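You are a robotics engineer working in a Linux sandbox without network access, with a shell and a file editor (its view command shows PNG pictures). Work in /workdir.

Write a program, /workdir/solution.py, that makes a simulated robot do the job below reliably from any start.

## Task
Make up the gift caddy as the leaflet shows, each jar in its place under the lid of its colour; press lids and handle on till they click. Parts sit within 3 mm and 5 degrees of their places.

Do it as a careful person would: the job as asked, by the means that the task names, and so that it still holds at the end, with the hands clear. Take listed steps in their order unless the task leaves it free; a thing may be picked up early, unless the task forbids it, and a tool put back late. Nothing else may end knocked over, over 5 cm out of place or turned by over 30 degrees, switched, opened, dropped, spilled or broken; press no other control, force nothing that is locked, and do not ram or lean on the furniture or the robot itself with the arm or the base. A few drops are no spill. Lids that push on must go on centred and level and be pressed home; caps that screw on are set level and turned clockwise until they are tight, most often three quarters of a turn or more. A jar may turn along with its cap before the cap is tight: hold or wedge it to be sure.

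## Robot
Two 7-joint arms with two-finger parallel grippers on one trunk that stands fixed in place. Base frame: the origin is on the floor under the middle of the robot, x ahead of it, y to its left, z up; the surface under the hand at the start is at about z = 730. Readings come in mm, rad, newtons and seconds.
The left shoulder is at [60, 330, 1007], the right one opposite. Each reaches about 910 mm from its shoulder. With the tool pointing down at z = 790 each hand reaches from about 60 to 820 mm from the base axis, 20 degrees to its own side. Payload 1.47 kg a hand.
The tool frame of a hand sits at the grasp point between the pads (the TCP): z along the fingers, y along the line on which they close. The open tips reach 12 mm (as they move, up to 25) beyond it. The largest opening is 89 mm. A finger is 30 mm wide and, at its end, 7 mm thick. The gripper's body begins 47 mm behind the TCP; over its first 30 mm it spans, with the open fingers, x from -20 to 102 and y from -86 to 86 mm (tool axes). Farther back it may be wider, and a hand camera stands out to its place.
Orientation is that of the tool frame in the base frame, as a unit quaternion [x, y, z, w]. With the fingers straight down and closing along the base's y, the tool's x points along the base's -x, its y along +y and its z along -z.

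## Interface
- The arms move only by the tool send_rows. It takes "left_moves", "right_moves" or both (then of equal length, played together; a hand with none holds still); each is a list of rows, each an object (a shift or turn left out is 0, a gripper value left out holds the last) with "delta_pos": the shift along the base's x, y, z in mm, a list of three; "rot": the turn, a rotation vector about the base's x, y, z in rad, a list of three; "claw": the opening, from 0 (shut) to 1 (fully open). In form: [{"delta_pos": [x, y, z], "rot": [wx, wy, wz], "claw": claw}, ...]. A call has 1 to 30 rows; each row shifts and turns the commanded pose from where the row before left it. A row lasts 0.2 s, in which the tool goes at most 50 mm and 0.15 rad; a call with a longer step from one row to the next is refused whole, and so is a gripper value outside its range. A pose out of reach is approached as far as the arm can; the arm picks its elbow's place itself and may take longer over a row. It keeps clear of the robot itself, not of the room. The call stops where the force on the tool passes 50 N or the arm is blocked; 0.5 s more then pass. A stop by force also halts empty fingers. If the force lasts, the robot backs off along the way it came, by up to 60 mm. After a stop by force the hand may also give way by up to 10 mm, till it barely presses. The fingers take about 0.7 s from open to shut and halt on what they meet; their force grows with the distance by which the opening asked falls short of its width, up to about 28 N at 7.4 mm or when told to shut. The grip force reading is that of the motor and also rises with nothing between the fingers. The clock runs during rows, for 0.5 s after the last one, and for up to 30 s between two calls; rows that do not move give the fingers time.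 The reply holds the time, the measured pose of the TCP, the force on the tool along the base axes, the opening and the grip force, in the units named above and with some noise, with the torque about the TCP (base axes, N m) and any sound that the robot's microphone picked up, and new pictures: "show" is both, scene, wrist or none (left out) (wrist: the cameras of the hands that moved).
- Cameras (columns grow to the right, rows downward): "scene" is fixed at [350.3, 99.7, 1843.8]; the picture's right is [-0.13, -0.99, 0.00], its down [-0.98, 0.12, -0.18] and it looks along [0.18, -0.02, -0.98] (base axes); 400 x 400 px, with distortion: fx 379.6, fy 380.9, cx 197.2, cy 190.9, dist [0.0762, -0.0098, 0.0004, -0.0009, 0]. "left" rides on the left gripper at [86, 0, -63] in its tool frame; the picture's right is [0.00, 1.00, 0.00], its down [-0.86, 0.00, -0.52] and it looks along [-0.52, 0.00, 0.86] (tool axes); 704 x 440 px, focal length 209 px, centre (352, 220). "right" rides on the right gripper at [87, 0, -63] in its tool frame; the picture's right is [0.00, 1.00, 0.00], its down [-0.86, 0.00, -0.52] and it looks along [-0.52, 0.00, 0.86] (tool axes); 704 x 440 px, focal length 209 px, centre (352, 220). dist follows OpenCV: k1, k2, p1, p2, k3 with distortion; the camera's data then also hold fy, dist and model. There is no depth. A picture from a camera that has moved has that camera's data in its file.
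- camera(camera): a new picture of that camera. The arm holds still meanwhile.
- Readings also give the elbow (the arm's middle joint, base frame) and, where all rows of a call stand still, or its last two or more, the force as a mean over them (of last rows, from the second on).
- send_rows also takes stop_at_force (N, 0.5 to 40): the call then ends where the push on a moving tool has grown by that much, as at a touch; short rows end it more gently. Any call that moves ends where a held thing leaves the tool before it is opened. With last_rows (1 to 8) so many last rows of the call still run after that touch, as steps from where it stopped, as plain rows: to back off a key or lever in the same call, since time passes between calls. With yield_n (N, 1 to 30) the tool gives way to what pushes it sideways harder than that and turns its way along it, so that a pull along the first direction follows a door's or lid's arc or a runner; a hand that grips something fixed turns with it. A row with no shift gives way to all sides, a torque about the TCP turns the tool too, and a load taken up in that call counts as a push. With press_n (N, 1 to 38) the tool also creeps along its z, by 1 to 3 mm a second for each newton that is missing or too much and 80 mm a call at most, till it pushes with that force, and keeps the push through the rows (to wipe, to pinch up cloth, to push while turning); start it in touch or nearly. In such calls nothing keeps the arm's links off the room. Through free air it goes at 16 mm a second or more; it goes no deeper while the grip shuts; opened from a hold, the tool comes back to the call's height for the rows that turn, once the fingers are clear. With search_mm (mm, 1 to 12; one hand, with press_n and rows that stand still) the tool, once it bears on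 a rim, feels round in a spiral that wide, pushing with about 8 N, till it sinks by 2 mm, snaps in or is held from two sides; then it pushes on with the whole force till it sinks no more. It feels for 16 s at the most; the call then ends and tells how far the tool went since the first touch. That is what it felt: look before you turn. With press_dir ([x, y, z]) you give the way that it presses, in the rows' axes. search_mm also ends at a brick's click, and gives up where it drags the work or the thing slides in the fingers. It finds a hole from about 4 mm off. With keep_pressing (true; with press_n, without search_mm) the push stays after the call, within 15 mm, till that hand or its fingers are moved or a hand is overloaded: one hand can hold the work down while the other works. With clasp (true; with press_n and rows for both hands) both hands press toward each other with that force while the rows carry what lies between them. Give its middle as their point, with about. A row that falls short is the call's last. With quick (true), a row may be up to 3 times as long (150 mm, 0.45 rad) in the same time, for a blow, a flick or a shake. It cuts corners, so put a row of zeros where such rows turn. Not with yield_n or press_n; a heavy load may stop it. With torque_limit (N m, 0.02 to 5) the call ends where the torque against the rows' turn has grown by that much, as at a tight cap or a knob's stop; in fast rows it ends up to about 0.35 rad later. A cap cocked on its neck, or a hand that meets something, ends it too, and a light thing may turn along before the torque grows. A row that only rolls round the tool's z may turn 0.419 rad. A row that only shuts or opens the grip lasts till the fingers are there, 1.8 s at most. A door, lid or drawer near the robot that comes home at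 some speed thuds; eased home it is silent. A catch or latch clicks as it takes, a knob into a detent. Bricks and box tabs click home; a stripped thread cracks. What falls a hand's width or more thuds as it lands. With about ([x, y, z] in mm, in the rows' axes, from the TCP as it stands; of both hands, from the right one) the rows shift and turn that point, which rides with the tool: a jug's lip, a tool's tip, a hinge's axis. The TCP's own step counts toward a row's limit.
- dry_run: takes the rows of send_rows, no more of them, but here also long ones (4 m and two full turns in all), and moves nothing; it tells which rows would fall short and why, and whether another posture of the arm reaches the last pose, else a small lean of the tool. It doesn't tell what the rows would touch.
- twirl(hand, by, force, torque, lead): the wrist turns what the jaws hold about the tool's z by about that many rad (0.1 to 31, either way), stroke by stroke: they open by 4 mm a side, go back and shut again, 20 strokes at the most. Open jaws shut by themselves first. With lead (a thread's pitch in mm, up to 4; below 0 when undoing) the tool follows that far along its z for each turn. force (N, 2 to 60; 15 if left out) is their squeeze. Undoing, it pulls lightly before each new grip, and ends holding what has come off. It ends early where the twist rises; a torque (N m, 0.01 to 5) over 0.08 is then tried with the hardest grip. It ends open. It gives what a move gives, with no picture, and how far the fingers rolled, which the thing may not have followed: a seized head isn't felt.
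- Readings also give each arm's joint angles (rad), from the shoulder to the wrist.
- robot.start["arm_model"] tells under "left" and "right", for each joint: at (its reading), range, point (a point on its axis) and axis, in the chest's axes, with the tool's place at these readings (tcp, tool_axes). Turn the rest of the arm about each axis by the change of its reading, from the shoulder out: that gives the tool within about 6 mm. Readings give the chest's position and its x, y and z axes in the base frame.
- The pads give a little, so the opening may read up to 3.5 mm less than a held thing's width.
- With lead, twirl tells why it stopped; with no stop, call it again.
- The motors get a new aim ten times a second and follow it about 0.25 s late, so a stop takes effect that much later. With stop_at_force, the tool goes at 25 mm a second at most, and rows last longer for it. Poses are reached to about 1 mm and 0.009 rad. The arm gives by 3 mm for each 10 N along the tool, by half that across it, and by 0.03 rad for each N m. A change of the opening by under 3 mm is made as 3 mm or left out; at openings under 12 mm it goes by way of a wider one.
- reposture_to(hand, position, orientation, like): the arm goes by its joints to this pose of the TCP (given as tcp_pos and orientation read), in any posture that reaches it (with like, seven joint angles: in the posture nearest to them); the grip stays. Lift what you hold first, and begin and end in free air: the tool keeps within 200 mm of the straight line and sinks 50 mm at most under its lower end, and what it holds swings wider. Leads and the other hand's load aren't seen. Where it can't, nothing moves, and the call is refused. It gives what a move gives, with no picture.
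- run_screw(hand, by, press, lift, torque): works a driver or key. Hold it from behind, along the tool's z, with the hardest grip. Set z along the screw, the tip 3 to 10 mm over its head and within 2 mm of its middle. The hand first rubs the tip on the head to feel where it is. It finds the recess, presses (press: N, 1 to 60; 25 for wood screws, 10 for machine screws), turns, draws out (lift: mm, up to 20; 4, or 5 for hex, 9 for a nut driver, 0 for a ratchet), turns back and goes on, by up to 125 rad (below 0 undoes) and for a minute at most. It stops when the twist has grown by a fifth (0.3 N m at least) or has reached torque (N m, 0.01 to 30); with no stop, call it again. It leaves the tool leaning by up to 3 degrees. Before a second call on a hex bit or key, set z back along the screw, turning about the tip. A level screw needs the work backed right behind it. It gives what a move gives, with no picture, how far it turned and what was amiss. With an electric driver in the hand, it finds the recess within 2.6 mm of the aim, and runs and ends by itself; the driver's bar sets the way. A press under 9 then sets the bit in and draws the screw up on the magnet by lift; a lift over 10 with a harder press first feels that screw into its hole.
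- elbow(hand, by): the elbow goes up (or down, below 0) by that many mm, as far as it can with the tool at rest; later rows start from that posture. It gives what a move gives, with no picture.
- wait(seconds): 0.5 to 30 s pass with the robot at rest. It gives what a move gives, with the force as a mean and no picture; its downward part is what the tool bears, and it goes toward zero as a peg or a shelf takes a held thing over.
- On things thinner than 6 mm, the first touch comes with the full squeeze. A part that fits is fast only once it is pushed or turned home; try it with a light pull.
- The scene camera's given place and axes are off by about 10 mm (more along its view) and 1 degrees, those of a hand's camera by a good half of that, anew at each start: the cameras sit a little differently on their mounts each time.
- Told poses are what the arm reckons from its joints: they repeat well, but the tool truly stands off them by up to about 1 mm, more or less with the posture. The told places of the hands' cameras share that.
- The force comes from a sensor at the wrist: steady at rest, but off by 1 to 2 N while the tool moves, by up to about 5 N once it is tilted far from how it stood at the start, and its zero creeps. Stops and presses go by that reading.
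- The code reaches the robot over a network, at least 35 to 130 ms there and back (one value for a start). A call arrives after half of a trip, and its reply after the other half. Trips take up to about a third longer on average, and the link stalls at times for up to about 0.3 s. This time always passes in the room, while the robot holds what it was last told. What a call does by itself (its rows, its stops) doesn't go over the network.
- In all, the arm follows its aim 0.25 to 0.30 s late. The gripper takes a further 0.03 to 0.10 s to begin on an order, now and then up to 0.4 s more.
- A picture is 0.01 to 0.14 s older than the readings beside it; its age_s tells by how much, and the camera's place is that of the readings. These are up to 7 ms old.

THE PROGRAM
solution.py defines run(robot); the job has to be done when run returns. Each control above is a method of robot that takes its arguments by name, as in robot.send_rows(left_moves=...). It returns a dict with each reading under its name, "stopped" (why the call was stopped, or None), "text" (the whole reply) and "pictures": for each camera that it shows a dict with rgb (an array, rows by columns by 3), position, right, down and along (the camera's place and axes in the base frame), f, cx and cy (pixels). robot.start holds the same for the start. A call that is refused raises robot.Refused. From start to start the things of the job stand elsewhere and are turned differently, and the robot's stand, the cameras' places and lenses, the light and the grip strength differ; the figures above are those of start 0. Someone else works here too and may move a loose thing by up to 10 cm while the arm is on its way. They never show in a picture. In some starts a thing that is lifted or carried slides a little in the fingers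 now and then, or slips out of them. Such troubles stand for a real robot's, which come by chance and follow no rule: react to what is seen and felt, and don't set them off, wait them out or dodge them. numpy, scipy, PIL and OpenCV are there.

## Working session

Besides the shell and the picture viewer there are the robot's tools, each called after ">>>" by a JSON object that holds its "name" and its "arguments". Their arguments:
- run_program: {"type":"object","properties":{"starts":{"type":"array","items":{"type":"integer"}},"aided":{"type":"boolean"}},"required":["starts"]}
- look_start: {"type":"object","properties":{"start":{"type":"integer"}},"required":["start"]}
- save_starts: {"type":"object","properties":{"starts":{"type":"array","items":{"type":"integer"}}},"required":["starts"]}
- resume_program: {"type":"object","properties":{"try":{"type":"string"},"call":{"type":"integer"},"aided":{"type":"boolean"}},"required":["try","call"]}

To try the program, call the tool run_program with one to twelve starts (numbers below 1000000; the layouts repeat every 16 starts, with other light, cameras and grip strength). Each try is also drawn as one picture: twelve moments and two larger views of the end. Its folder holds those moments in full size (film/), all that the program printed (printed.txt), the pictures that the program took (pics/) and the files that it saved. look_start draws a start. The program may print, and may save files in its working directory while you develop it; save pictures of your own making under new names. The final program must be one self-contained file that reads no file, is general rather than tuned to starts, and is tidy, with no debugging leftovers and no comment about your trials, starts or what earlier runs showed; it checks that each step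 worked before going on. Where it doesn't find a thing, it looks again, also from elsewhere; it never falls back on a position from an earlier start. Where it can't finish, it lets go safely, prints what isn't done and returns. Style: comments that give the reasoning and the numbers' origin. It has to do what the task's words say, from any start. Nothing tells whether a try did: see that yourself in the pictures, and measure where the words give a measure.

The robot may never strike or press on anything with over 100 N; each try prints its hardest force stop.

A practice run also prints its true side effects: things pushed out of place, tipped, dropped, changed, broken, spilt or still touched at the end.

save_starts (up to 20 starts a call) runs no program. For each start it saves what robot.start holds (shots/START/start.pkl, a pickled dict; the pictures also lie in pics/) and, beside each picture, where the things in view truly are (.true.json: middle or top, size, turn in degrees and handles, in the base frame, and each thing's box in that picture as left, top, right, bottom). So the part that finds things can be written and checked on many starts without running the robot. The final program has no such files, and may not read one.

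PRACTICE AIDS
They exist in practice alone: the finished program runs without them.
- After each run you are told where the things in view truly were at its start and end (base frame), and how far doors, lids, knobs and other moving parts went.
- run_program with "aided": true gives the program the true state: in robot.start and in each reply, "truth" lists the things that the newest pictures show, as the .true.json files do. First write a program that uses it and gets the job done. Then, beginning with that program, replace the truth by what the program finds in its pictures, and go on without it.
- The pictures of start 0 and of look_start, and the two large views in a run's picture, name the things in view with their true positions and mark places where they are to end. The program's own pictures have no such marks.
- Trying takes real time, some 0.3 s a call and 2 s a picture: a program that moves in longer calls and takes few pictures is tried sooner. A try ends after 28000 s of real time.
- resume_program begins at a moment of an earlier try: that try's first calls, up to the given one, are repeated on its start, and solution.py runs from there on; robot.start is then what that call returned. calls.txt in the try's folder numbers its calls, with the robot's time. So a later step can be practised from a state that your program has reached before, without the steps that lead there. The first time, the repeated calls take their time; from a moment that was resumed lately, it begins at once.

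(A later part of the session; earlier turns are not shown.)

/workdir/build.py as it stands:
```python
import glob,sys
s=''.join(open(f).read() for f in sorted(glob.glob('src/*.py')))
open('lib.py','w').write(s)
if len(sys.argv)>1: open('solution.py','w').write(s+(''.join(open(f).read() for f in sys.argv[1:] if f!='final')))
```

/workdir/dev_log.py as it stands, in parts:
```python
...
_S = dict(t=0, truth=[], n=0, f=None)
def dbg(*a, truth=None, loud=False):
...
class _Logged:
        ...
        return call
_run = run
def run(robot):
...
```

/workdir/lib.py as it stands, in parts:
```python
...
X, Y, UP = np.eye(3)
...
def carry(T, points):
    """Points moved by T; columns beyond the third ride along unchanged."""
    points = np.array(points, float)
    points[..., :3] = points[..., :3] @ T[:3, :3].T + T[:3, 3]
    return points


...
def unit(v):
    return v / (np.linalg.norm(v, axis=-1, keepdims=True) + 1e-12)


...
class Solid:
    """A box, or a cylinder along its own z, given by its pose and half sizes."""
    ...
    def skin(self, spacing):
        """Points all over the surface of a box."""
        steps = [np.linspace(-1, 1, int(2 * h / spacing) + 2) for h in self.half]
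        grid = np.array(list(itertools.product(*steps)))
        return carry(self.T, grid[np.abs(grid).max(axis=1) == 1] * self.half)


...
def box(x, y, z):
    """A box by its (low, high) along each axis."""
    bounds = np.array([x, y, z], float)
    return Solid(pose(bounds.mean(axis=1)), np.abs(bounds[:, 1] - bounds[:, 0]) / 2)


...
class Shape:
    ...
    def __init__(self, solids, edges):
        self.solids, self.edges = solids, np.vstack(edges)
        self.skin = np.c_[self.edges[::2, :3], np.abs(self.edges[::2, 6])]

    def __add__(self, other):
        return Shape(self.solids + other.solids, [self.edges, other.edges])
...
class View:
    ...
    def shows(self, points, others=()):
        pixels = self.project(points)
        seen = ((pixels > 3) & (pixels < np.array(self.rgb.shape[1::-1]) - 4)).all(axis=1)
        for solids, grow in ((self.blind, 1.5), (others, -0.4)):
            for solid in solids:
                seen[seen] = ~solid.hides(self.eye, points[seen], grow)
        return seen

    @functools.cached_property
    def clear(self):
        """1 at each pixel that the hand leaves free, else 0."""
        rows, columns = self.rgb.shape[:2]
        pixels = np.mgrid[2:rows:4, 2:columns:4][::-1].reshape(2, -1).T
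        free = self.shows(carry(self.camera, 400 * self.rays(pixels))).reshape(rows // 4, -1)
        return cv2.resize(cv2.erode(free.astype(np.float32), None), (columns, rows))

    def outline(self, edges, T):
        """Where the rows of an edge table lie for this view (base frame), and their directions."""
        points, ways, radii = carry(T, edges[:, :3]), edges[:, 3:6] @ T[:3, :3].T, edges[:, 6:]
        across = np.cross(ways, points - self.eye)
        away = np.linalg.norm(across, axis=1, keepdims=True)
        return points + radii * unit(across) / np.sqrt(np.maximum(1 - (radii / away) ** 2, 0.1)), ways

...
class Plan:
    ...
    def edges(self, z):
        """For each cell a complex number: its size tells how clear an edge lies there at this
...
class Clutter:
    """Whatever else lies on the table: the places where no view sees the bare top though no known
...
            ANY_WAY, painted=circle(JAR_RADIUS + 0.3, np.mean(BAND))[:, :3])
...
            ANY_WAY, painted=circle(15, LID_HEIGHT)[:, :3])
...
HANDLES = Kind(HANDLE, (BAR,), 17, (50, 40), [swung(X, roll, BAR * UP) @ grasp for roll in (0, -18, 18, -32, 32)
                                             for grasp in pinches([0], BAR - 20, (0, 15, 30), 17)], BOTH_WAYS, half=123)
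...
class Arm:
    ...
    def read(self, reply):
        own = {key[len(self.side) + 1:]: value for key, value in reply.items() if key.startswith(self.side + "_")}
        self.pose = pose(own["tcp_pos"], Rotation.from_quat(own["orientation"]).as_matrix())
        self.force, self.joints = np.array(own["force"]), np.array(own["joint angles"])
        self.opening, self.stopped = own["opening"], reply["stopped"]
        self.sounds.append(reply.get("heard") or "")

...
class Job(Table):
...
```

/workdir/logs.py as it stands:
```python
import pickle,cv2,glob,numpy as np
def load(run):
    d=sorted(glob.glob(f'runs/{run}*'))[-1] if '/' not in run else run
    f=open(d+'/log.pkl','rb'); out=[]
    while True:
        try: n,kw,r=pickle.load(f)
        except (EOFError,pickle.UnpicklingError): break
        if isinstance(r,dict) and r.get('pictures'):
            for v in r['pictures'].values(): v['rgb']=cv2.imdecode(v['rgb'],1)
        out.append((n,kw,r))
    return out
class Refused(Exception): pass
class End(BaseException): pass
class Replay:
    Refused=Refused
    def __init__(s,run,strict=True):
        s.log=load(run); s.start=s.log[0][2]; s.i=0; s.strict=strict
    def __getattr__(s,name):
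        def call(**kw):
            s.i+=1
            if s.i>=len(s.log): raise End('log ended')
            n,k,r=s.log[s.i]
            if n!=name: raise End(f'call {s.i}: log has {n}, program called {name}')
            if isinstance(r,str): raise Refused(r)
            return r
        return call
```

```bash
cd /workdir && cat src/65_things.py src/70_arm.py src/75_table.py src/80_planning.py; cat sv.py
```

```text
# ---------------------------------------------------------------- kinds of things

@dataclasses.dataclass
class Kind:
    shape: Shape
    levels: tuple               # heights of the level edges by which it is searched for
    width: float                # between the pads
    gaps: tuple = ()            # the opening to come with, and the one to let go with
    grasps: list = ()           # the tool's poses in its frame
    turns: list = (pose(),)     # the turns that leave it the same
    leans: list = (pose(),)     # how it may give way when it is gripped
    half: float = 0.0           # of a flat part: half its length
    painted: np.ndarray = None  # of a jar or lid: points that show its colour

    @property
    def is_round(self):
        return len(self.turns) > 2


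ANY_WAY = [standing(0, 0, 0, yaw) for yaw in range(-180, 180, 15)]
ROUND_TILTS = (-16, -8, 0, 8, 15, 22, 30, 38, 46)
BOTH_WAYS = [pose(), standing(0, 0, 0, 180)]


def pinches(offsets, level, tilts, width, yaws=(0,)):
    return [pinch(x, level, yaw, tilt, width) for x in offsets for tilt in tilts for yaw in yaws]


# The fingers lean to reach far. On a jar they stay 2 mm above the caddy's rim, on a lid 2 mm above
# the table. A short divider is taken beside its middle, where the long one will cross it; the card
# near an end, so that the finger behind it finds room between two lids.
JARS = Kind(JAR, (JAR_HEIGHT, *BAND), 54, (78, 64), pinches([0], RIM - FLOOR + 2, ROUND_TILTS, 54),
            ANY_WAY, painted=circle(JAR_RADIUS + 0.3, np.mean(BAND))[:, :3])
LIDS = Kind(LID, (12.8,), 58, (80, 68), pinches([0], 2, ROUND_TILTS, 58),
            ANY_WAY, painted=circle(15, LID_HEIGHT)[:, :3])
LONG = Kind(LONG_DIVIDER, (40,), 4, (28, 20), pinches((0, -58, 58), 20, (0, 12, 24, 36, 46), 4), BOTH_WAYS, half=105)
SHORT = Kind(SHORT_DIVIDER, (40,), 4, (28, 20), pinches((-26, 26), 20, (0, 12, 24, 36), 4), BOTH_WAYS, half=69)
CARDS = Kind(CARD, (68,), 3, (24, 13), pinches((-28, 28), 58, (0,), 3, (0, 180)),
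             leans=[swung(X, lean, 40 * UP) for lean in (0, -6, -10, -13, 6, 10, 13)], half=35)
HANDLES = Kind(HANDLE, (BAR,), 17, (50, 40), [swung(X, roll, BAR * UP) @ grasp for roll in (0, -18, 18, -32, 32)
                                             for grasp in pinches([0], BAR - 20, (0, 15, 30), 17)], BOTH_WAYS, half=123)
CADDIES = Kind(CADDY, (RIM,), 6, (30, 30))


class Thing:
    """A part of the kit. It stands by itself, or rides with a parent: a hand, the caddy, a jar."""

    def __init__(self, name, kind, seat=None, colour=None):
        self.name, self.kind, self.seat, self.colour = name, kind, seat, colour
        self.parent, self.local = None, None

    @property
    def pose(self):
        return self.parent.pose @ self.local if self.parent else self.local

    def put(self, T, parent=None):
        self.parent, self.local = parent, inverse(parent.pose) @ T if parent else T

    def solids(self):
        return self.kind.shape.at(self.pose)


# ---------------------------------------------------------------- one arm

class Trouble(Exception):
    """A step did not work out."""


class Arm:
    """Moves one arm and keeps its latest readings. Every move starts from the measured pose, so
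    what a stop or a sagging load did to the commanded pose never adds up."""

    FARTHEST, NEAREST = 635.0, 215.0     # shoulder to wrist, with some bend left in the elbow

    def __init__(self, robot, side):
        self.robot, self.side, self.sign = robot, side, 1 if side == "left" else -1
        self.linkage = Linkage(robot.start, side)
        self.rest = pose((350, self.sign * 320, 980), tool_axes(0, 10))
        self.rest_joints = self.linkage.posture(self.rest)
        self.load, self.sounds = None, []
        self.read(robot.start)
        self.idle_force = self.force
        told = robot.start["pictures"][side]
        axes = Rotation.from_matrix(np.c_[told["right"], told["down"], told["along"]]).as_matrix()
        self.mount = inverse(self.pose) @ pose(told["position"], axes)

    def read(self, reply):
        own = {key[len(self.side) + 1:]: value for key, value in reply.items() if key.startswith(self.side + "_")}
        self.pose = pose(own["tcp_pos"], Rotation.from_quat(own["orientation"]).as_matrix())
        self.force, self.joints = np.array(own["force"]), np.array(own["joint angles"])
        self.opening, self.stopped = own["opening"], reply["stopped"]
        self.sounds.append(reply.get("heard") or "")

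    def send(self, rows, **options):
        for first in range(0, len(rows), 30):
            reply = self.robot.send_rows(**{self.side + "_moves": rows[first:first + 30]}, **options)
            self.read(reply)
            if self.stopped:
                break
        return reply

    def move(self, *goals, step=35.0, guard=None):
        """Goes straight from pose to pose, `step` mm a row; with a guard (N) only until it feels
        that much. Tells whether it went the whole way."""
        rows = []
        for A, B in zip((self.pose, *goals), goals):
            count = steps_between(A, B, step)
            rows += [dict(delta_pos=list((B - A)[:3, 3] / count), rot=list(turn_between(A, B) / count))] * count
        self.send(rows, **({"stop_at_force": guard} if guard else {}))
        return not self.stopped

    def swing(self, goal, joints):
        """Goes by the joints, which also puts the elbow in its place."""
        try:
            self.read(self.robot.reposture_to(hand=self.side, position=list(goal[:3, 3]), like=list(joints),
                                              orientation=list(Rotation.from_matrix(goal[:3, :3]).as_quat())))
        except self.robot.Refused as refusal:
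            raise Trouble(f"the {self.side} arm can't get there ({refusal})")

    def grip(self, opening):
        if abs(opening - self.opening) > 1.5:
            self.send([dict(claw=min(1.0, opening / WIDE_OPEN))])

    def press(self, most, deepest):
        """Pushes straight down until it hears a click (True), or feels `most` N or has sunk by
        `deepest` mm (False), and eases off again.

        The arm gives about 1 mm for each newton, mostly at its shoulder. So the push is made as a
        turn about the shoulder, and what still pulls sideways is taken out from step to step;
        otherwise the hand would drag the work along."""
        anchor, lever = self.pose, self.pose[:3, 3] - self.linkage.shoulder
        turn = 3.5 * np.cross(UP, lever) / (lever[:2] @ lever[:2])
        total = np.r_[-(self.force - self.idle_force)[2] * UP, 0, 0, 0]
        self.sounds.clear()
        while "snap" not in "".join(self.sounds) and total[2] > -2 * most - deepest:
            push, off = self.force - self.idle_force, (anchor - self.pose)[:3, 3]
            if push[2] > most or off[2] > deepest:
                break
            shift = np.cross(turn, lever) + (0.7 * off + 0.12 * push) * (1, 1, 0)
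            self.send([dict(delta_pos=list(shift), rot=list(turn))])
            total += np.r_[shift, turn]
            dbg("   press", self.force - self.idle_force, (self.pose - anchor)[:3, 3], self.sounds[-1])
        self.send([dict(delta_pos=list(-total[:3] / 4), rot=list(-total[3:] / 4))] * 4)
        return "snap" in "".join(self.sounds)

    def picture(self):
        # A picture is up to 0.14 s older than its readings, so the hand first comes to rest.
        reply = self.send([dict(delta_pos=[0, 0, 0])] * 2, show="wrist")
        self.idle_force = self.force
        return reply["pictures"][self.side]

    def view(self, picture, tool, hidden_by=()):
        own = [solid.placed(tool) for solid in fingers(self.opening) + HAND_BODY[:1]]
        return View(picture, tool @ self.mount, own + list(hidden_by))

    def reaches(self, T):
        return self.NEAREST < self.linkage.stretch(T) < self.FARTHEST

    def bearing(self, place):
        """The direction (degrees) from the shoulder to a place."""
        out = place - self.linkage.shoulder
        return np.degrees(np.arctan2(out[1], out[0]))

    def links(self, joints):
        """The arm from shoulder to hand as rows of point and radius; the elbow's housing is thickest."""
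        T, points, _ = self.linkage.forward(joints)
        corners = [points[1], points[3], points[4], points[5], points[6], T[:3, 3] - 190 * T[:3, 2]]
        rows = [(*(a + share * (b - a)), 60) for a, b in zip(corners, corners[1:]) for share in np.linspace(0, 1, 6)]
        return np.array(rows + [(*points[3], 110)])

    def hand(self, T=None):
        return [solid.placed(self.pose if T is None else T) for solid in fingers(self.opening) + HAND_BODY + [HAND_CAMERA]]

    def solids(self, at_rest=False):
        T, joints = (self.rest, self.rest_joints) if at_rest else (self.pose, self.joints)
        axis = self.links(joints)[:-1, :3].reshape(-1, 6, 3)
        return self.hand(T) + [tube(60, link[0], link[-1]) for link in axis if np.linalg.norm(link[-1] - link[0]) > 1]

    def skin(self):
        """The hand with what it holds, in the tool frame."""
        held = [carry(self.load.local, self.load.kind.shape.skin)] if self.load else []
        return np.vstack([hand_skin(round(self.opening))] + held)


# ---------------------------------------------------------------- what stands where

# The leaflet's plan of the jars, back row first and from left to right, in the caddy's frame.
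CELLS = dict(red=(36, 72), yellow=(36, 0), green=(36, -72), pink=(-36, 72), blue=(-36, 0), orange=(-36, -72))
LID_HOME = 60.0         # a closed lid's underside above the jar's
POCKET_FLOOR, POCKET_TOP = 3.0, 20.0
CARD_FALL = 9.0         # the card slides the last mm by itself, where the lids leave no room for a finger
HANDLE_HOME = 10.0

# Where the left camera goes to see the table (place, yaw, tilt, roll); the right one mirrors it.
# The turns about all three axes are what reveals the camera's mount.
SURVEY = [((560, 250, 1090), 0, 30, 0), ((700, 260, 1060), 0, 48, 0), ((620, 100, 1070), -45, 25, 15),
          ((520, 120, 1050), -90, 10, 0), ((560, 330, 1050), 55, 15, -15), ((480, 200, 1080), -20, 38, -18),
          ((600, 60, 1020), -10, 5, 0)]

SURE = 0.4              # a fit's support from which on the thing counts as seen


def search(plan, shape, base, levels, yaws, count):
    """The likeliest poses of a shape, each fitted to the views, with its support; best first."""
    spans = dict(x=5, y=5, yaw=3) if len(yaws) > 1 else dict(x=5, y=5)
    found = [fit(shape, T, plan.views, spans) for T in plan.places_for(shape, base, levels, yaws, count)]
    return sorted(found, key=lambda pair: -pair[1])


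class Table:
    """The arms, the kit and all that is in their way."""

    def __init__(self, robot):
        self.arms = [Arm(robot, "left"), Arm(robot, "right")]
        self.caddy = Thing("caddy", CADDIES)
        self.dividers = [Thing("long divider", LONG, standing(0, 0, FLOOR, 90)),
                         Thing("first short divider", SHORT, standing(0, 36, FLOOR)),
                         Thing("second short divider", SHORT, standing(0, -36, FLOOR))]
        self.jars = [Thing(f"{colour} jar", JARS, standing(*cell, FLOOR), colour) for colour, cell in CELLS.items()]
        self.lids = [Thing(f"{jar.colour} lid", LIDS, raised(jar.seat, LID_HOME), jar.colour) for jar in self.jars]
        self.card = Thing("card", CARDS, standing(-78.5, 0, POCKET_FLOOR + CARD_FALL, -90))
        self.handle = Thing("handle", HANDLES, standing(0, 0, HANDLE_HOME, 90))
        self.parts = [*self.dividers, *self.jars, *self.lids, self.card, self.handle]
        self.fixtures, self.ground = [], []

    def other(self, arm):
        return self.arms[arm is self.arms[0]]

    def solids(self, *but):
        """All that is known to stand there, but for some things and whatever rides with them."""
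        things = [thing for thing in [self.caddy] + self.parts
                  if thing.local is not None and thing not in but and thing.parent not in but]
        return self.fixtures + [solid for thing in things for solid in thing.solids()]

    def obstacles(self, arm, *but, other_rests=False):
        return self.solids(arm, *but) + self.other(arm).solids(other_rests) + self.ground

    def look(self, arm):
        return arm.view(arm.picture(), arm.pose, self.other(arm).hand())

    def survey(self):
        """Finds the cameras' mounts and everything on the table; if need be, from more places."""
        views, points = [], []
        for arm in self.arms[::-1]:
            arm.swing(arm.rest, arm.rest_joints)
            arm.grip(WIDE_OPEN)
        for offset in ((0, 0, 0), (-70, -30, -20)):
            for arm in self.arms:
                pictures, tools = [], []
                for place, yaw, tilt, roll in SURVEY:
                    axes = tool_axes(arm.sign * yaw, tilt, arm.sign * roll)
                    T = pose(np.add(place, offset) * (1, arm.sign, 1) - axes @ CAMERA_AT, axes)
                    arm.swing(T, arm.linkage.posture(T))
                    pictures.append(arm.picture())
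                    tools.append(arm.pose)
                arm.swing(arm.rest, arm.rest_joints)
                arm.mount, seen = calibrate(pictures, tools, arm.mount)
                points.append(seen)
                views += [arm.view(picture, tool) for picture, tool in zip(pictures, tools)]
            plan = Plan(views, (270, -620), (1010, 720))
            missing = self.identify(plan)
            if not missing:
                self.fixtures += LEAFLET.at(find_leaflet(np.vstack(points), views, self.caddy.pose[:3, 3]))
                self.fixtures.append(find_wall(plan))
                self.ground = [Clutter(plan, self.solids()), box((200, 1200), (-1500, 1500), (TABLE - 40, TABLE))]
                return
        raise Trouble("can't find the " + ", ".join(missing))

    def identify(self, plan):
        """Finds the kit in a plan of the whole table, and tells what is missing."""
        views, base, missing = plan.views, TABLE + STAND_FLOOR, []

        def best(name, shape, *how):
            T, support = (search(plan, shape, *how) or [(pose(), 0)])[0]
            dbg(name, T[:3, 3], round(yaw_of(T), 1), round(support, 2))
            if support < SURE + 0.05:
                missing.append(name)
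            return T

        self.caddy.put(either_way(best("caddy", CADDY, TABLE, (RIM,), range(0, 180, 3), 3), pocket_sign, views))
        # A flat part alone looks like any straight edge, so each is searched for with its stand.
        filled = sum((shape.moved(slot) for shape, slot in RACK_SLOTS), RACK)
        rack = best("dividers", filled, base, (40, -2), range(0, 360, 3), 3)
        for divider, (shape, slot) in zip(self.dividers, RACK_SLOTS):
            divider.put(fit(shape, rack @ slot, views, dict(x=8, y=2, yaw=1))[0])
        card = best("card", CARD + CARD_STAND, base, (68, 14.5, -4), range(0, 180, 6), 12)
        self.card.put(either_way(card, print_sign, views))
        self.handle.put(best("handle", HANDLE + HANDLE_STAND, base, (BAR, 35.5, -2), range(0, 180, 3), 3))
        self.fixtures = RACK.at(rack) + CARD_STAND.at(card) + HANDLE_STAND.at(self.handle.pose)
        for things in (self.jars, self.lids):
            kind = things[0].kind
            found = [T for T, support in search(plan, kind.shape, TABLE, kind.levels, (0,), 12) if support > SURE]
            tints = [tint_at(carry(T, kind.painted), views, kind.shape.at(T)) for T in found]
            errors = np.array([[hue_error(tint, thing.colour) + 90 * (abs(tint) < 0.15) for tint in tints]
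                               for thing in things])
            named = {i: j for i, j in zip(*linear_sum_assignment(errors)) if errors[i, j] < 20}
            for i, thing in enumerate(things):
                if i in named:
                    thing.put(found[named[i]])
                else:
                    missing.append(thing.name)
            dbg([(thing.colour, *thing.pose[:2, 3].round().astype(int).tolist()) for thing in things if thing.local is not None])
        return missing

    def refit(self, thing, views, spans, frame=None):
        """Corrects a thing's pose from new views, if they bear it out. The spans count in the
        thing's own frame unless another is given."""
        frame = thing.pose if frame is None else frame
        local = inverse(frame) @ thing.pose
        T, support = fit(thing.kind.shape.moved(local), frame, views, spans, self.solids(thing) + self.riders(thing))
        dbg(f"  fit {thing.name}: {support:.2f}", (inverse(frame) @ T)[:3, 3], np.degrees(turn_between(frame, T)), truth=(thing, T @ local))
        if support > SURE:
            thing.put(T @ local, thing.parent)
        return support > SURE

    def riders(self, thing):
        return [solid for part in self.parts if part.parent is thing for solid in part.solids()]


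# ---------------------------------------------------------------- planning

RISE = 45.0     # things are reached and left by at least this much of straight way up


def strain(arm, T, opening, obstacles):
    """How awkward it is for the hand to come straight down to T; infinite if it can't."""
    twist = abs(wrapped(yaw_of(T) - arm.bearing(T[:3, 3])))
    if twist > 130 or not (arm.reaches(T) and arm.reaches(raised(T, RISE))):
        return np.inf
    gap = 12.0
    for height in (0, 15, RISE):
        gap = clearance(carry(raised(T, height), hand_skin(opening)), obstacles, gap)
        if gap < 1:
            return np.inf
    lean = np.degrees(np.arccos(min(1, -T[2, 2])))
    return 14 / gap + twist / 45 + lean / 12 + max(0, arm.linkage.stretch(raised(T, RISE)) - 590) / 10


def easiest(arm, poses, grasp, opening, obstacles):
    """Those of a thing's poses at which the hand can hold it by this grasp, with their strain."""
    rated = [(strain(arm, T @ grasp, opening, obstacles), T) for T in poses]
    return sorted((pair for pair in rated if pair[0] < np.inf), key=lambda pair: pair[0])


def drawn_in(arm, T, by=0):
    """T, drawn toward the table's front middle by some mm, or as far as the arm's reach demands."""
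    inward = unit(np.r_[300 - T[0, 3], -T[1, 3], 0])
    return shifted(T, inward * max(by, 1.3 * (arm.linkage.stretch(T) - arm.FARTHEST)))


def straight(arm, joints, *poses):
    """The joints every 25 mm on a straight way from pose to pose; None if the arm can't follow."""
    way = [joints]
    for A, B in zip(poses, poses[1:]):
        for share in np.linspace(0, 1, steps_between(A, B, 25) + 1)[1:]:
            way.append(arm.linkage.follow(way[-1], between(A, B, share)))
            if way[-1] is None:
                return None
    return way


def route(arm, joints, start, goal, skin, obstacles, by_joints):
    """The lowest clear way from start to goal that goes up, across and down: the poses up to where
    it crosses, the pose and the joints at which it has crossed, and the poses from there on.
    An empty hand crosses by the joints, with more room since that way is less exactly known."""
    margin = 22 if by_joints else 9

    def gap(way):
        return min(clearance(carry(arm.linkage.forward(q)[0], skin), obstacles) for q in way)

    for inset, rise in itertools.product((0, 60), (0, 15, 30, 50, 75, 100, 130, 165, 200, 240)):
        level = min(start[2, 3], goal[2, 3]) + rise
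        up, down = ([raised(T, min(RISE, height)), drawn_in(arm, raised(T, height), inset)]
                    for T in (start, goal) for height in [max(0, level - T[2, 3])])
        if min(clearance(carry(T, skin), obstacles) for T in (up[1], down[1])) < margin:
            continue
        lifting = straight(arm, joints, start, up[0])
        rising = lifting and straight(arm, lifting[-1], *up)
        if not rising:
            continue
        if by_joints:
            end = arm.linkage.posture(down[1])
            crossing = end is not None and list(np.linspace(rising[-1], end, int(np.abs(end - rising[-1]).max() / 0.04) + 2))
        else:
            crossing = straight(arm, rising[-1], up[1], down[1])
        sinking = crossing and straight(arm, crossing[-1], down[1], down[0])
        if (sinking and straight(arm, sinking[-1], down[0], goal) and gap(crossing) > margin - 2
                and gap(rising[1:] + sinking) > 0 and all(clearance(arm.links(q), obstacles) > 0 for q in crossing + sinking)):
            return up, (down[1], crossing[-1]), [down[0], goal]
    return None


def outlook(target, bearing, slope, distance):
    """The tool's pose from which its camera sees the target along a bearing, at `slope` degrees
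    from straight down. The target then shows in the upper half of the picture, clear of the fingers."""
    ray, axes = tool_axes(bearing, slope)[:, 2], tool_axes(bearing, slope + 8)
    return pose(target - distance * ray - axes @ CAMERA_AT, axes)
import logs,pickle,glob,numpy as np
from lib import *
RUNS={s:(f'010_start{s}' if s<3 else f'011_start{s}') for s in range(15)}
def tool_of(r,h): return pose(r[h+'_tcp_pos'],Rotation.from_quat(r[h+'_orientation']).as_matrix())
def cam_of(p): return pose(p['position'],Rotation.from_matrix(np.array([p['right'],p['down'],p['along']]).T).as_matrix())
def survey(s):
    L=logs.load(RUNS[s]); out={'left':[],'right':[]}; T={}
    for n,kw,r in L:
        for t in r.get('truth') or []: T[t['name']+(str(int(t['centre'][0])) if 'short' in t['name'] else '')]=t
        if n=='camera':
            h=kw['camera']
            if h!='scene': out[h].append((r['pictures'][h],tool_of(last,h)))
        else: last=r
    return out,T,L[0][2]
def views(s,per_view=False):
    C=pickle.load(open('cal.pkl','rb')); o,T,st=survey(s); V={}
    for h in o:
        mount,pts,cams=C[s,h]
        V[h]=[View(p,c if per_view else t@mount,[b.placed(t) for b in fingers(88.8)+HAND_BODY[:1]]) for (p,t),c in zip(o[h],cams)]
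    return V,T
def strength(view,edges,T,solids):
    p,w=view.outline(edges,T); ok=view.shows(p,solids)
    if not ok.any(): return np.zeros(0)
    p,w=p[ok],w[ok]; px=view.project(p); a=unit(view.project(p+w)-px); n=a[:,::-1]*(1,-1)
    c1,c2=lookup(view.smooth,px+.5*n),lookup(view.smooth,px-.5*n); g=np.linalg.norm(c1-c2,axis=1)/(np.linalg.norm(c1+c2,axis=1)/2+60)
    return g/(g+.05)
def true_pose(t):
    n=t['name']; c=np.array(t['centre']); yaw=t['yaw']
    if 'caddy' in n:
        T=standing(c[0],c[1],730,yaw+90); return shifted(T,4*T[:3,0])
    return standing(c[0],c[1],t['foot_top_z'][0],yaw)
def snap(run,name,k=0,opening=60):
    C=pickle.load(open('cal.pkl','rb')); p=pickle.load(open(sorted(glob.glob(f'runs/{run}*/snap*_{name}.pkl'))[k],'rb'))
    t=pose(p['tcp'],Rotation.from_quat(p['quat']).as_matrix()); v=View(p,t@C[0,p['hand']][0],[b.placed(t) for b in fingers(opening)+HAND_BODY[:1]]); v.tool=t
    return v
def draw(v,items,sc=4,pad=25,size=None,others=(),gain=.75,dots=True):
    P=np.vstack([v.project(v.outline(sh.edges,T)[0]) for sh,T in items]); lo=np.clip(P.min(0)-pad,0,None).astype(int); hi=np.minimum(P.max(0)+pad,(704,440)).astype(int)
    if (hi-lo).min()<5: return np.zeros((size or 100,size or 100,3),np.uint8)
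    if size: sc=size/(hi-lo).max()
    im=cv2.resize((255*(v.rgb[lo[1]:hi[1],lo[0]:hi[0]]/255.)**gain).astype(np.uint8),None,fx=sc,fy=sc,interpolation=cv2.INTER_CUBIC)
    for sh,T in items if dots else []:
        p=v.outline(sh.edges,T)[0]; ok=v.shows(p,sh.at(T)+list(others))
        for q in (v.project(p[ok])-lo+.5)*sc-.5: cv2.circle(im,tuple((q*16).astype(int)),14,(0,255,255),-1,cv2.LINE_AA,4)
    if size: im=cv2.copyMakeBorder(im[:size,:size],0,max(0,size-im.shape[0]),0,max(0,size-im.shape[1]),0)
    return im
def grid(ims,cols,name='a'):
    ims=list(ims)
    while len(ims)%cols: ims.append(ims[0]*0)
    cv2.imwrite(f'v/{name}.png',np.vstack([np.hstack(ims[i:i+cols]) for i in range(0,len(ims),cols)])[...,::-1])
```

```bash
cd /workdir && ls runs/012_start0 runs/012_start0/film | head -40; python - <<'E'
import logs,numpy as np
L=logs.load('012_start0')
last=None
for i,(n,kw,r) in enumerate(L):
    if isinstance(r,dict) and r.get('truth'):
        for t in r['truth']:
            if 'blue' in t['name'] and 'lid' not in t['name']:
                c=tuple(np.round(t['centre']))
                if c!=last: print(i,r['t'],t); last=c
E
sed -n '/blue jar: /,/red lid: /p' runs/012_start0/dbg.txt
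```

```text
runs/012_start0:
calls.txt
dbg.txt
film
film.png
log.pkl
pics
printed.txt
solution.py

runs/012_start0/film:
00_0s.png
01_24s.png
02_52s.png
03_85s.png
04_113s.png
05_145s.png
06_186s.png
07_234s.png
08_293s.png
09_365s.png
10_453s.png
11_539s.png
0 0.0 {'name': 'blue cracker jar', 'centre': [431.0, 234.0, 765.0], 'size': [54.0, 54.0, 70.0], 'yaw': -166.0, 'tilt': 0, 'foot_top_z': [730.0, 800.0]}
144 297.0 {'name': 'blue cracker jar', 'centre': [432.0, 233.0, 765.0], 'size': [54.0, 54.0, 70.0], 'yaw': -165.0, 'tilt': 0, 'foot_top_z': [730.0, 800.0]}
145 300.4 {'name': 'blue cracker jar', 'centre': [679.0, 82.0, 853.0], 'size': [54.0, 54.0, 70.0], 'yaw': 165.0, 'tilt': 0, 'foot_top_z': [818.0, 888.0]}
147 305.5 {'name': 'blue cracker jar', 'centre': [679.0, 81.0, 777.0], 'size': [54.0, 54.0, 70.0], 'yaw': 165.0, 'tilt': 1, 'foot_top_z': [742.0, 813.0]}
148 306.8 {'name': 'blue cracker jar', 'centre': [679.0, 81.0, 771.0], 'size': [54.0, 54.0, 70.0], 'yaw': 165.0, 'tilt': 1, 'foot_top_z': [736.0, 807.0]}
149 307.8 {'name': 'blue cracker jar', 'centre': [680.0, 81.0, 771.0], 'size': [54.0, 54.0, 70.0], 'yaw': 166.0, 'tilt': 0, 'foot_top_z': [736.0, 806.0]}
158 326.6 {'name': 'blue cracker jar', 'centre': [688.0, 73.0, 785.0], 'size': [54.0, 54.0, 70.0], 'yaw': -167.0, 'tilt': 51, 'foot_top_z': [734.0, 837.0]}
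160 331.7 {'name': 'blue cracker jar', 'centre': [686.0, 78.0, 778.0], 'size': [54.0, 54.0, 70.0], 'yaw': -173.0, 'tilt': 37, 'foot_top_z': [727.0, 829.0]}
162 334.0 {'name': 'blue cracker jar', 'centre': [686.0, 80.0, 778.0], 'size': [54.0, 54.0, 70.0], 'yaw': -172.0, 'tilt': 34, 'foot_top_z': [728.0, 828.0]}
255 502.7 {'name': 'blue cracker jar', 'centre': [685.0, 80.0, 778.0], 'size': [54.0, 54.0, 70.0], 'yaw': -172.0, 'tilt': 33, 'foot_top_z': [728.0, 828.0]}
260 511.9 {'name': 'blue cracker jar', 'centre': [686.0, 80.0, 778.0], 'size': [54.0, 54.0, 70.0], 'yaw': -172.0, 'tilt': 33, 'foot_top_z': [728.0, 828.0]}
265 521.1 {'name': 'blue cracker jar', 'centre': [685.0, 80.0, 778.0], 'size': [54.0, 54.0, 70.0], 'yaw': -172.0, 'tilt': 33, 'foot_top_z': [728.0, 828.0]}
269 529.0 {'name': 'blue cracker jar', 'centre': [686.0, 81.0, 778.0], 'size': [54.0, 54.0, 70.0], 'yaw': -172.0, 'tilt': 33, 'foot_top_z': [728.0, 828.0]}
270 530.2 {'name': 'blue cracker jar', 'centre': [686.0, 80.0, 778.0], 'size': [54.0, 54.0, 70.0], 'yaw': -171.0, 'tilt': 33, 'foot_top_z': [728.0, 828.0]}
139   287 blue jar: left cost 6.3 tilt 0 x 0 yaw -15 -> -45
142   292   fit blue jar: 0.64 [-0.  -0.1  0. ] [ 0.  0.  0.]  ERR [ 0.6 -0.3  0. ]
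144   297   gripped 53.7 [ 0.1 -0.   0.8]
146   301   fit caddy: 0.88 [-0.2 -0.7  0. ] [ 0.  0.  0.]  ERR [-0.1 -1.1  0. ]
146   301   fit blue jar: 0.56 [ 0.9  0.  -0.6] [ 0.9  0.9 -0. ]  ERR [ 0.4 -0.6  0.4]
148   307   lowered [ 0.7 -0.1  0.5] [-0.5 -0.5  3.2] False
150   309 orange jar: left cost 7.3 tilt 8 x -1 yaw 15 -> -45
155   318   fit orange jar: 0.66 [ 0.2 -0.2  0. ] [ 0.  0.  0.]  ERR [ 0.3 -0.1  0. ]
157   322   gripped 53.1 [-0.4  0.   0.4]
159   328   fit caddy: 0.85 [ 2.   0.1  0. ] [ 0.   0.   0.6]  ERR [-0.1 -0.   0. ]
159   328   fit orange jar: 0.62 [ 0.4  0.  -0.1] [ 0.7  0.7  0. ]  ERR [ 0.4 -0.3  0.2]
161   333   lowered [-0.  -0.7  0.7] [-0.2 -0.6  3.5] False
163   335 red lid: left cost 7.2 tilt 15 x -1 yaw -75 -> -45
252   496   fit blue jar: 0.39 [ 4.  -2.3  0. ] [ 0.  0. -0.]  ERR [-0.1 -2.4 -7. ]
254   501   lowered [ 0.5 -0.7 14.1] [ 1.  -0.1  0.4] True
254   501 TROUBLE the blue lid caught on the jar's rim
257   506   fit caddy: 0.69 [-0.2  0.1  0. ] [ 0.   0.  -0.1]  ERR [ 0.  -0.6  0. ]
257   506   fit blue lid: 0.82 [-0.1  0.  -0. ] [ 0.3 -0.3  0. ]  ERR [-1.  -1.9 -3. ]
257   506   fit blue jar: 0.35 [-2.5  4.1  0. ] [ 0.  0. -0.]  ERR [-5.8  4.  -7. ]
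259   511   lowered [  0.6   0.   14.1] [ 0.4  0.3  0.6] True
259   511 TROUBLE the blue lid caught on the jar's rim
262   515   fit caddy: 0.70 [ 0.  -0.1  0. ] [ 0.  0. -0.]  ERR [ 0.  -0.7  0. ]
262   515   fit blue lid: 0.83 [ 3.4  0.  -1.9] [-1.  1. -0.]  ERR [-0.1  0.3  0.2]
262   515   fit blue jar: 0.33 [-2.5  4.6  0. ] [ 0.  0. -0.]  ERR [-6.8  4.4 -7. ]
264   520   lowered [ 2.4 -0.7 16.6] [ 0.1  0.2  1.2] True
264   520 TROUBLE the blue lid caught on the jar's rim
267   524   fit caddy: 0.66 [ 0.3  0.2  0. ] [ 0.   0.   0.1]  ERR [ 0.3 -0.5  0. ]
267   524   fit blue lid: 0.80 [ 0.1  0.  -0.5] [ 1.4 -1.4  0. ]  ERR [-0.  -0.2  1.1]
267   524   fit blue jar: 0.41 [ 3.3 -2.1  0. ] [ 0.  0.  0.]  ERR [ 0.3 -2.1 -7. ]
269   529   lowered [  1.4   0.2  15.7] [ 0.3 -0.2  0.7] True
269   529 TROUBLE the blue lid caught on the jar's rim
272   533   fit caddy: 0.68 [-0.  -0.1  0. ] [ 0.   0.  -0.1]  ERR [ 0.3 -0.6  0. ]
272   533   fit blue lid: 0.78 [-0.6  0.   0. ] [ 1.7 -1.7 -0. ]  ERR [ 0.5 -0.1  0.3]
272   533   fit blue jar: 0.41 [ 1.   0.2  0. ] [ 0.  0.  0.]  ERR [ 0.3 -1.9 -7. ]
274   538   lowered [  0.4   0.1  15.6] [ 1.   0.2  0.9] True
274   538 TROUBLE the blue lid caught on the jar's rim
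275   539 cpu 38
```

```bash
cd /workdir && python - <<'E'
import logs,numpy as np
from sv import *
np.set_printoptions(precision=1,suppress=True,linewidth=170)
L=logs.load('012_start0')
for i in (156,157,158,159,160):
    n,kw,r=L[i]
    print(i,n,{k:v for k,v in kw.items() if 'moves' not in k},r['t'],r['left_tcp_pos'],r['left_force'],r.get('heard'),r['stopped'])
p=np.array(L[157][2]['left_tcp_pos'])
for row in L[158][1]['left_moves']:
    p=p+row['delta_pos']; print(p,np.degrees(row['rot']))
for t in L[158][2]['truth']: print(t['name'],t['centre'],t['tilt'])
print(L[158][2]['text'][:900])
E
```

```text
156 send_rows {'stop_at_force': 4} 320.4 [490.9, 425.3, 796.2] [-0.1, 0.0, 0.0] None None
157 send_rows {} 322.2 [490.9, 425.3, 796.5] [-0.1, 0.1, 0.1] None None
158 send_rows {} 326.6 [678.0, 9.6, 883.6] [-0.1, 0.4, -0.5] None None
159 send_rows {'show': 'wrist'} 327.6 [678.0, 9.8, 883.6] [-0.1, 0.4, -0.5] None None
160 send_rows {'stop_at_force': 4} 331.7 [682.2, 8.7, 809.8] [-0.1, 0.1, -0.7] None None
[490.9 425.3 826.5] [0. 0. 0.]
[490.9 425.3 826.5] [0. 0. 0.]
[504.3 395.6 830.6] [ 0.  -0.  -4.3]
[517.8 365.8 834.8] [ 0.  -0.  -4.3]
[531.2 336.1 838.9] [ 0.  -0.  -4.3]
[544.6 306.4 843.1] [ 0.  -0.  -4.3]
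[558.1 276.6 847.2] [ 0.  -0.  -4.3]
[571.5 246.9 851.4] [ 0.  -0.  -4.3]
[584.9 217.2 855.5] [ 0.  -0.  -4.3]
[598.4 187.4 859.6] [ 0.  -0.  -4.3]
[611.8 157.7 863.8] [ 0.  -0.  -4.3]
[625.2 128.  867.9] [ 0.  -0.  -4.3]
[638.6  98.2 872.1] [ 0.  -0.  -4.3]
[652.1  68.5 876.2] [ 0.  -0.  -4.3]
[665.5  38.8 880.4] [ 0.  -0.  -4.3]
[678.9   9.  884.5] [ 0.  -0.  -4.3]
[678.9   9.  884.5] [0. 0. 0.]
[678.9   9.  884.5] [0. 0. 0.]
gift caddy [713.0, 81.0, 753.0] 0
long divider [717.0, 81.0, 756.0] 2
short divider [718.0, 45.0, 756.0] 0
short divider [716.0, 117.0, 756.0] 0
red cracker jar [751.0, 154.0, 771.0] 0
yellow cracker jar [752.0, 82.0, 771.0] 0
green cracker jar [754.0, 10.0, 771.0] 0
pink cracker jar [680.0, 153.0, 771.0] 0
blue cracker jar [688.0, 73.0, 785.0] 51
orange cracker jar [678.0, 10.0, 852.0] 1
gift card [810.0, 325.0, 768.0] 0
red jar lid [449.0, -240.0, 737.0] 0
yellow jar lid [844.0, -209.0, 737.0] 0
green jar lid [594.0, -104.0, 737.0] 0
pink jar lid [408.0, -28.0, 737.0] 0
blue jar lid [723.0, -121.0, 737.0] 0
t: 326.6
left_tcp_pos: [678.0, 9.6, 883.6]
left_orientation: [0.922, -0.381, 0.066, 0.025]
left_force: [-0.1, 0.4, -0.5]
left_mean force: [0.14, -0.04, -0.43]
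left_wrist_torque: [-0.05, -0.01, -0.02]
left_opening: 53.1
left_finger_force: 27.4
left_joint angles: [-2.327, -0.85, 2.566, 1.185, 0.524, 1.105, -0.564]
left_elbow: [251.9, 167.7, 1167.0]
right_tcp_pos: [350.0, -319.9, 980.1]
right_orientation: [0.996, 0.0, 0.088, 0.002]
right_force: [-0.2, 1.0, -0.2]
right_mean force: [-0.22, 0.93, -0.09]
right_wrist_torque: [-0.14, -0.03, 0.0]
right_opening: 88.8
right_finger_force: 0.0
right_joint angles: [0.035, -0.815, 0.007, 2.712, -0.005, 1.068, 0.044]
right_elbow: [-116.7, -335.9, 1246.1]
left joints allow a turn about the tool's z of: [2.618, -3.84]
chest position: [-0.0, 0.1, 1007.1]
chest axes: [[1.0, 0.0, 0.0], [0.0, 1.0, 0.0], [0.0, 0.0, 1.0]]
```

```bash
cd /workdir && python - <<'E'
import re
s=open('src/30_solids.py').read()
s=s.replace('''        """Points all over the surface of a box."""
        steps = [np.linspace(-1, 1, int(2 * h / spacing) + 2) for h in self.half]
        grid = np.array(list(itertools.product(*steps)))
        return carry(self.T, grid[np.abs(grid).max(axis=1) == 1] * self.half)
''','''        """Points all over the surface."""
        steps = [np.linspace(-1, 1, int(2 * h / spacing) + 2) for h in self.half]
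        grid = np.array(list(itertools.product(*steps)))
        grid = grid[np.abs(grid).max(axis=1) == 1]
        if self.is_round:
            grid[:, :2] = unit(grid[:, :2]) * np.abs(grid[:, :2]).max(axis=1, keepdims=True)
        return carry(self.T, grid * self.half)
''')
s=s.replace('''        self.skin = np.c_[self.edges[::2, :3], np.abs(self.edges[::2, 6])]

''','''
    @functools.cached_property
    def skin(self):
        """Rows of a point on its surface and a radius of 0."""
        return np.pad(np.vstack([solid.skin(12) for solid in self.solids]), ((0, 0), (0, 1)))

''')
open('src/30_solids.py','w').write(s)
s=open('dev_log.py').read()
s=s[:s.index('_run = run')]+'''RESUME = None
def _state(job):
    own = {id(x): i for i, x in enumerate(job.arms + [job.caddy] + job.parts)}
    return dict(n=_S['n'], mounts=[a.mount for a in job.arms], idle=[a.idle_force for a in job.arms],
                things=[(own.get(id(t.parent)), t.local) for t in [job.caddy] + job.parts],
                fixtures=[(s.T, s.half, s.is_round) for s in job.fixtures + job.ground[1:]], room=(job.ground[0].corner, job.ground[0].room.clip(0, 60).round().astype(np.uint8)),
                start={k: v for k, v in job.arms[0].robot.start.items() if k in ('arm_model', 'chest position', 'chest axes')})
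def _restore(job, st):
    own = job.arms + [job.caddy] + job.parts
    for a, m, f in zip(job.arms, st['mounts'], st['idle']): a.mount, a.idle_force = m, f
    for t, (p, l) in zip(own[2:], st['things']): t.parent, t.local = None if p is None else own[p], l
    S = [Solid(*x) for x in st['fixtures']]; c = Clutter.__new__(Clutter); c.corner, c.room = st['room'][0], st['room'][1].astype(np.float32)
    job.fixtures, job.ground = S[:-1], [c, S[-1]]
_install = Job.install
def _saving(job, part):
    if RESUME and part.parent is job.caddy: return
    _pk.dump(_state(job), open(f'state_{job.parts.index(part):02d}.pkl', 'wb'))
    _install(job, part)
Job.install = _saving
_run = run
def run(robot):
    np.set_printoptions(precision=1, suppress=True, linewidth=170, sign=' ')
    t = _tm.process_time()
    robot = _Logged(robot)
    if RESUME:
        import base64, zlib
        st = _pk.loads(zlib.decompress(base64.b64decode(RESUME))); _S['n'] = st['n']
        robot.start = dict(robot.start, **st['start'])
        robot.start['pictures'] = {h: dict(position=[0, 0, 0], right=X, down=Y, along=UP) for h in ('left', 'right')}
        Job.survey = lambda job: _restore(job, st)
    _run(robot)
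    dbg('cpu', round(_tm.process_time() - t), loud=True)
'''
open('dev_log.py','w').write(s)
open('build.py','w').write('''"""build.py [dev] [resume=RUN:PART] [extra.py ...] | final"""
import glob,sys,base64,zlib,pickle,ast
s=''.join(open(f).read() for f in sorted(glob.glob('src/*.py')))
open('lib.py','w').write(s+open('dev_log.py').read())
args=sys.argv[1:]
if 'final' in args:
    lines=s.split('\\n'); kill=set()
    for node in ast.walk(ast.parse(s)):
        if isinstance(node,ast.Expr) and isinstance(node.value,ast.Call) and getattr(node.value.func,'id','')=='dbg':
            kill|=set(range(node.lineno-1,node.end_lineno))
    s='\\n'.join(l for i,l in enumerate(lines) if i not in kill); assert 'dbg' not in s; compile(s,'s','exec')
    open('solution.py','w').write(s)
elif args:
    s+=open('dev_log.py').read()
    for a in args:
        if a.startswith('resume='):
            run,k=a[7:].split(':'); d=sorted(glob.glob(f'runs/{run}*'))[-1]; b=open(f'{d}/state_{int(k):02d}.pkl','rb').read()
            s+=f"RESUME = {base64.b64encode(zlib.compress(b))!r}\\n"; print(d,'call',pickle.loads(b)['n'])
        elif a.endswith('.py'): s+=open(a).read()
    open('solution.py','w').write(s)
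''')
E
python build.py dev && python -c "
from lib import *
for k in (JARS,LIDS,LONG,SHORT,CARDS,HANDLES): print(len(k.shape.skin))" && cat t_plan.py && time python t_plan.py 0 2>&1 | tail -22
```

```text
244
92
190
130
98
290
import sys,time,lib,os
from sv import *
np.set_printoptions(precision=1,suppress=True,linewidth=200)
LOG=[]
lib.dbg=lambda *a,**k: LOG.append(' '.join(map(str,a)))
class R: pass
def world(s):
    o,T,st=survey(s); r=R(); r.start=st; J=Job(r); C=pickle.load(open('cal.pkl','rb'))
    for a in J.arms: a.pose=a.rest; a.joints=a.linkage.posture(a.rest); a.opening=88.8
    V,T=views(s); V=V['left']+V['right']; plan=Plan(V,(270,-620),(1010,720)); miss=J.identify(plan)
    J.fixtures+=LEAFLET.at(find_leaflet(np.vstack([C[s,h][1] for h in('left','right')]),V,J.caddy.pose[:3,3]))+[find_wall(plan)]
    J.ground=[Clutter(plan,J.solids()),box((200,1200),(-1500,1500),(690,730))]
    return J,T,miss
if __name__=='__main__':
  for s in map(int,sys.argv[1:]):
    t=time.time(); J,T,miss=world(s); print('== start',s,miss,round(time.time()-t))
    if s==2: J.caddy.put(J.caddy.pose@standing(0,0,0,180))
    out=[]
    def short(): w_=LOG[-1].split(': ')[1].split(); return f"{w_[0][0]}{w_[2]}/{w_[4]}/{w_[8]}>{w_[10]}"
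    for p in J.parts:
        LOG.clear(); t=time.time(); c=J.choose(p,p.pose,J.seat_of(p)); nm=f"{p.name[:2]}{p.name.split()[-1][0]} "
        if c:
            if float(short()[1:].split('/')[0])>12 or time.time()-t>3: out.append(nm+short()+f" {time.time()-t:.0f}s")
        else:
            r='**NONE**'
            if p.kind.is_round:
              for k,spot in enumerate(J.free_spots(p)[:30:3]):
                if J.choose(p,spot,J.seat_of(p)):
                    b=short()
                    if J.choose(p,p.pose,spot): r=f"via{k} {spot[:2,3]} {short()} {b}"; break
            out.append(nm+f"{p.pose[:2,3].round()} {r} {time.time()-t:.0f}s")
        p.put(J.seat_of(p),J.caddy)
    print(' | '.join(out))
== start 0 [] 12
yel r20.2/30/0>45 0s | cac l13.8/13/-91>-90 0s
real	0m23.754s
user	0m24.983s
sys	0m0.567s
```

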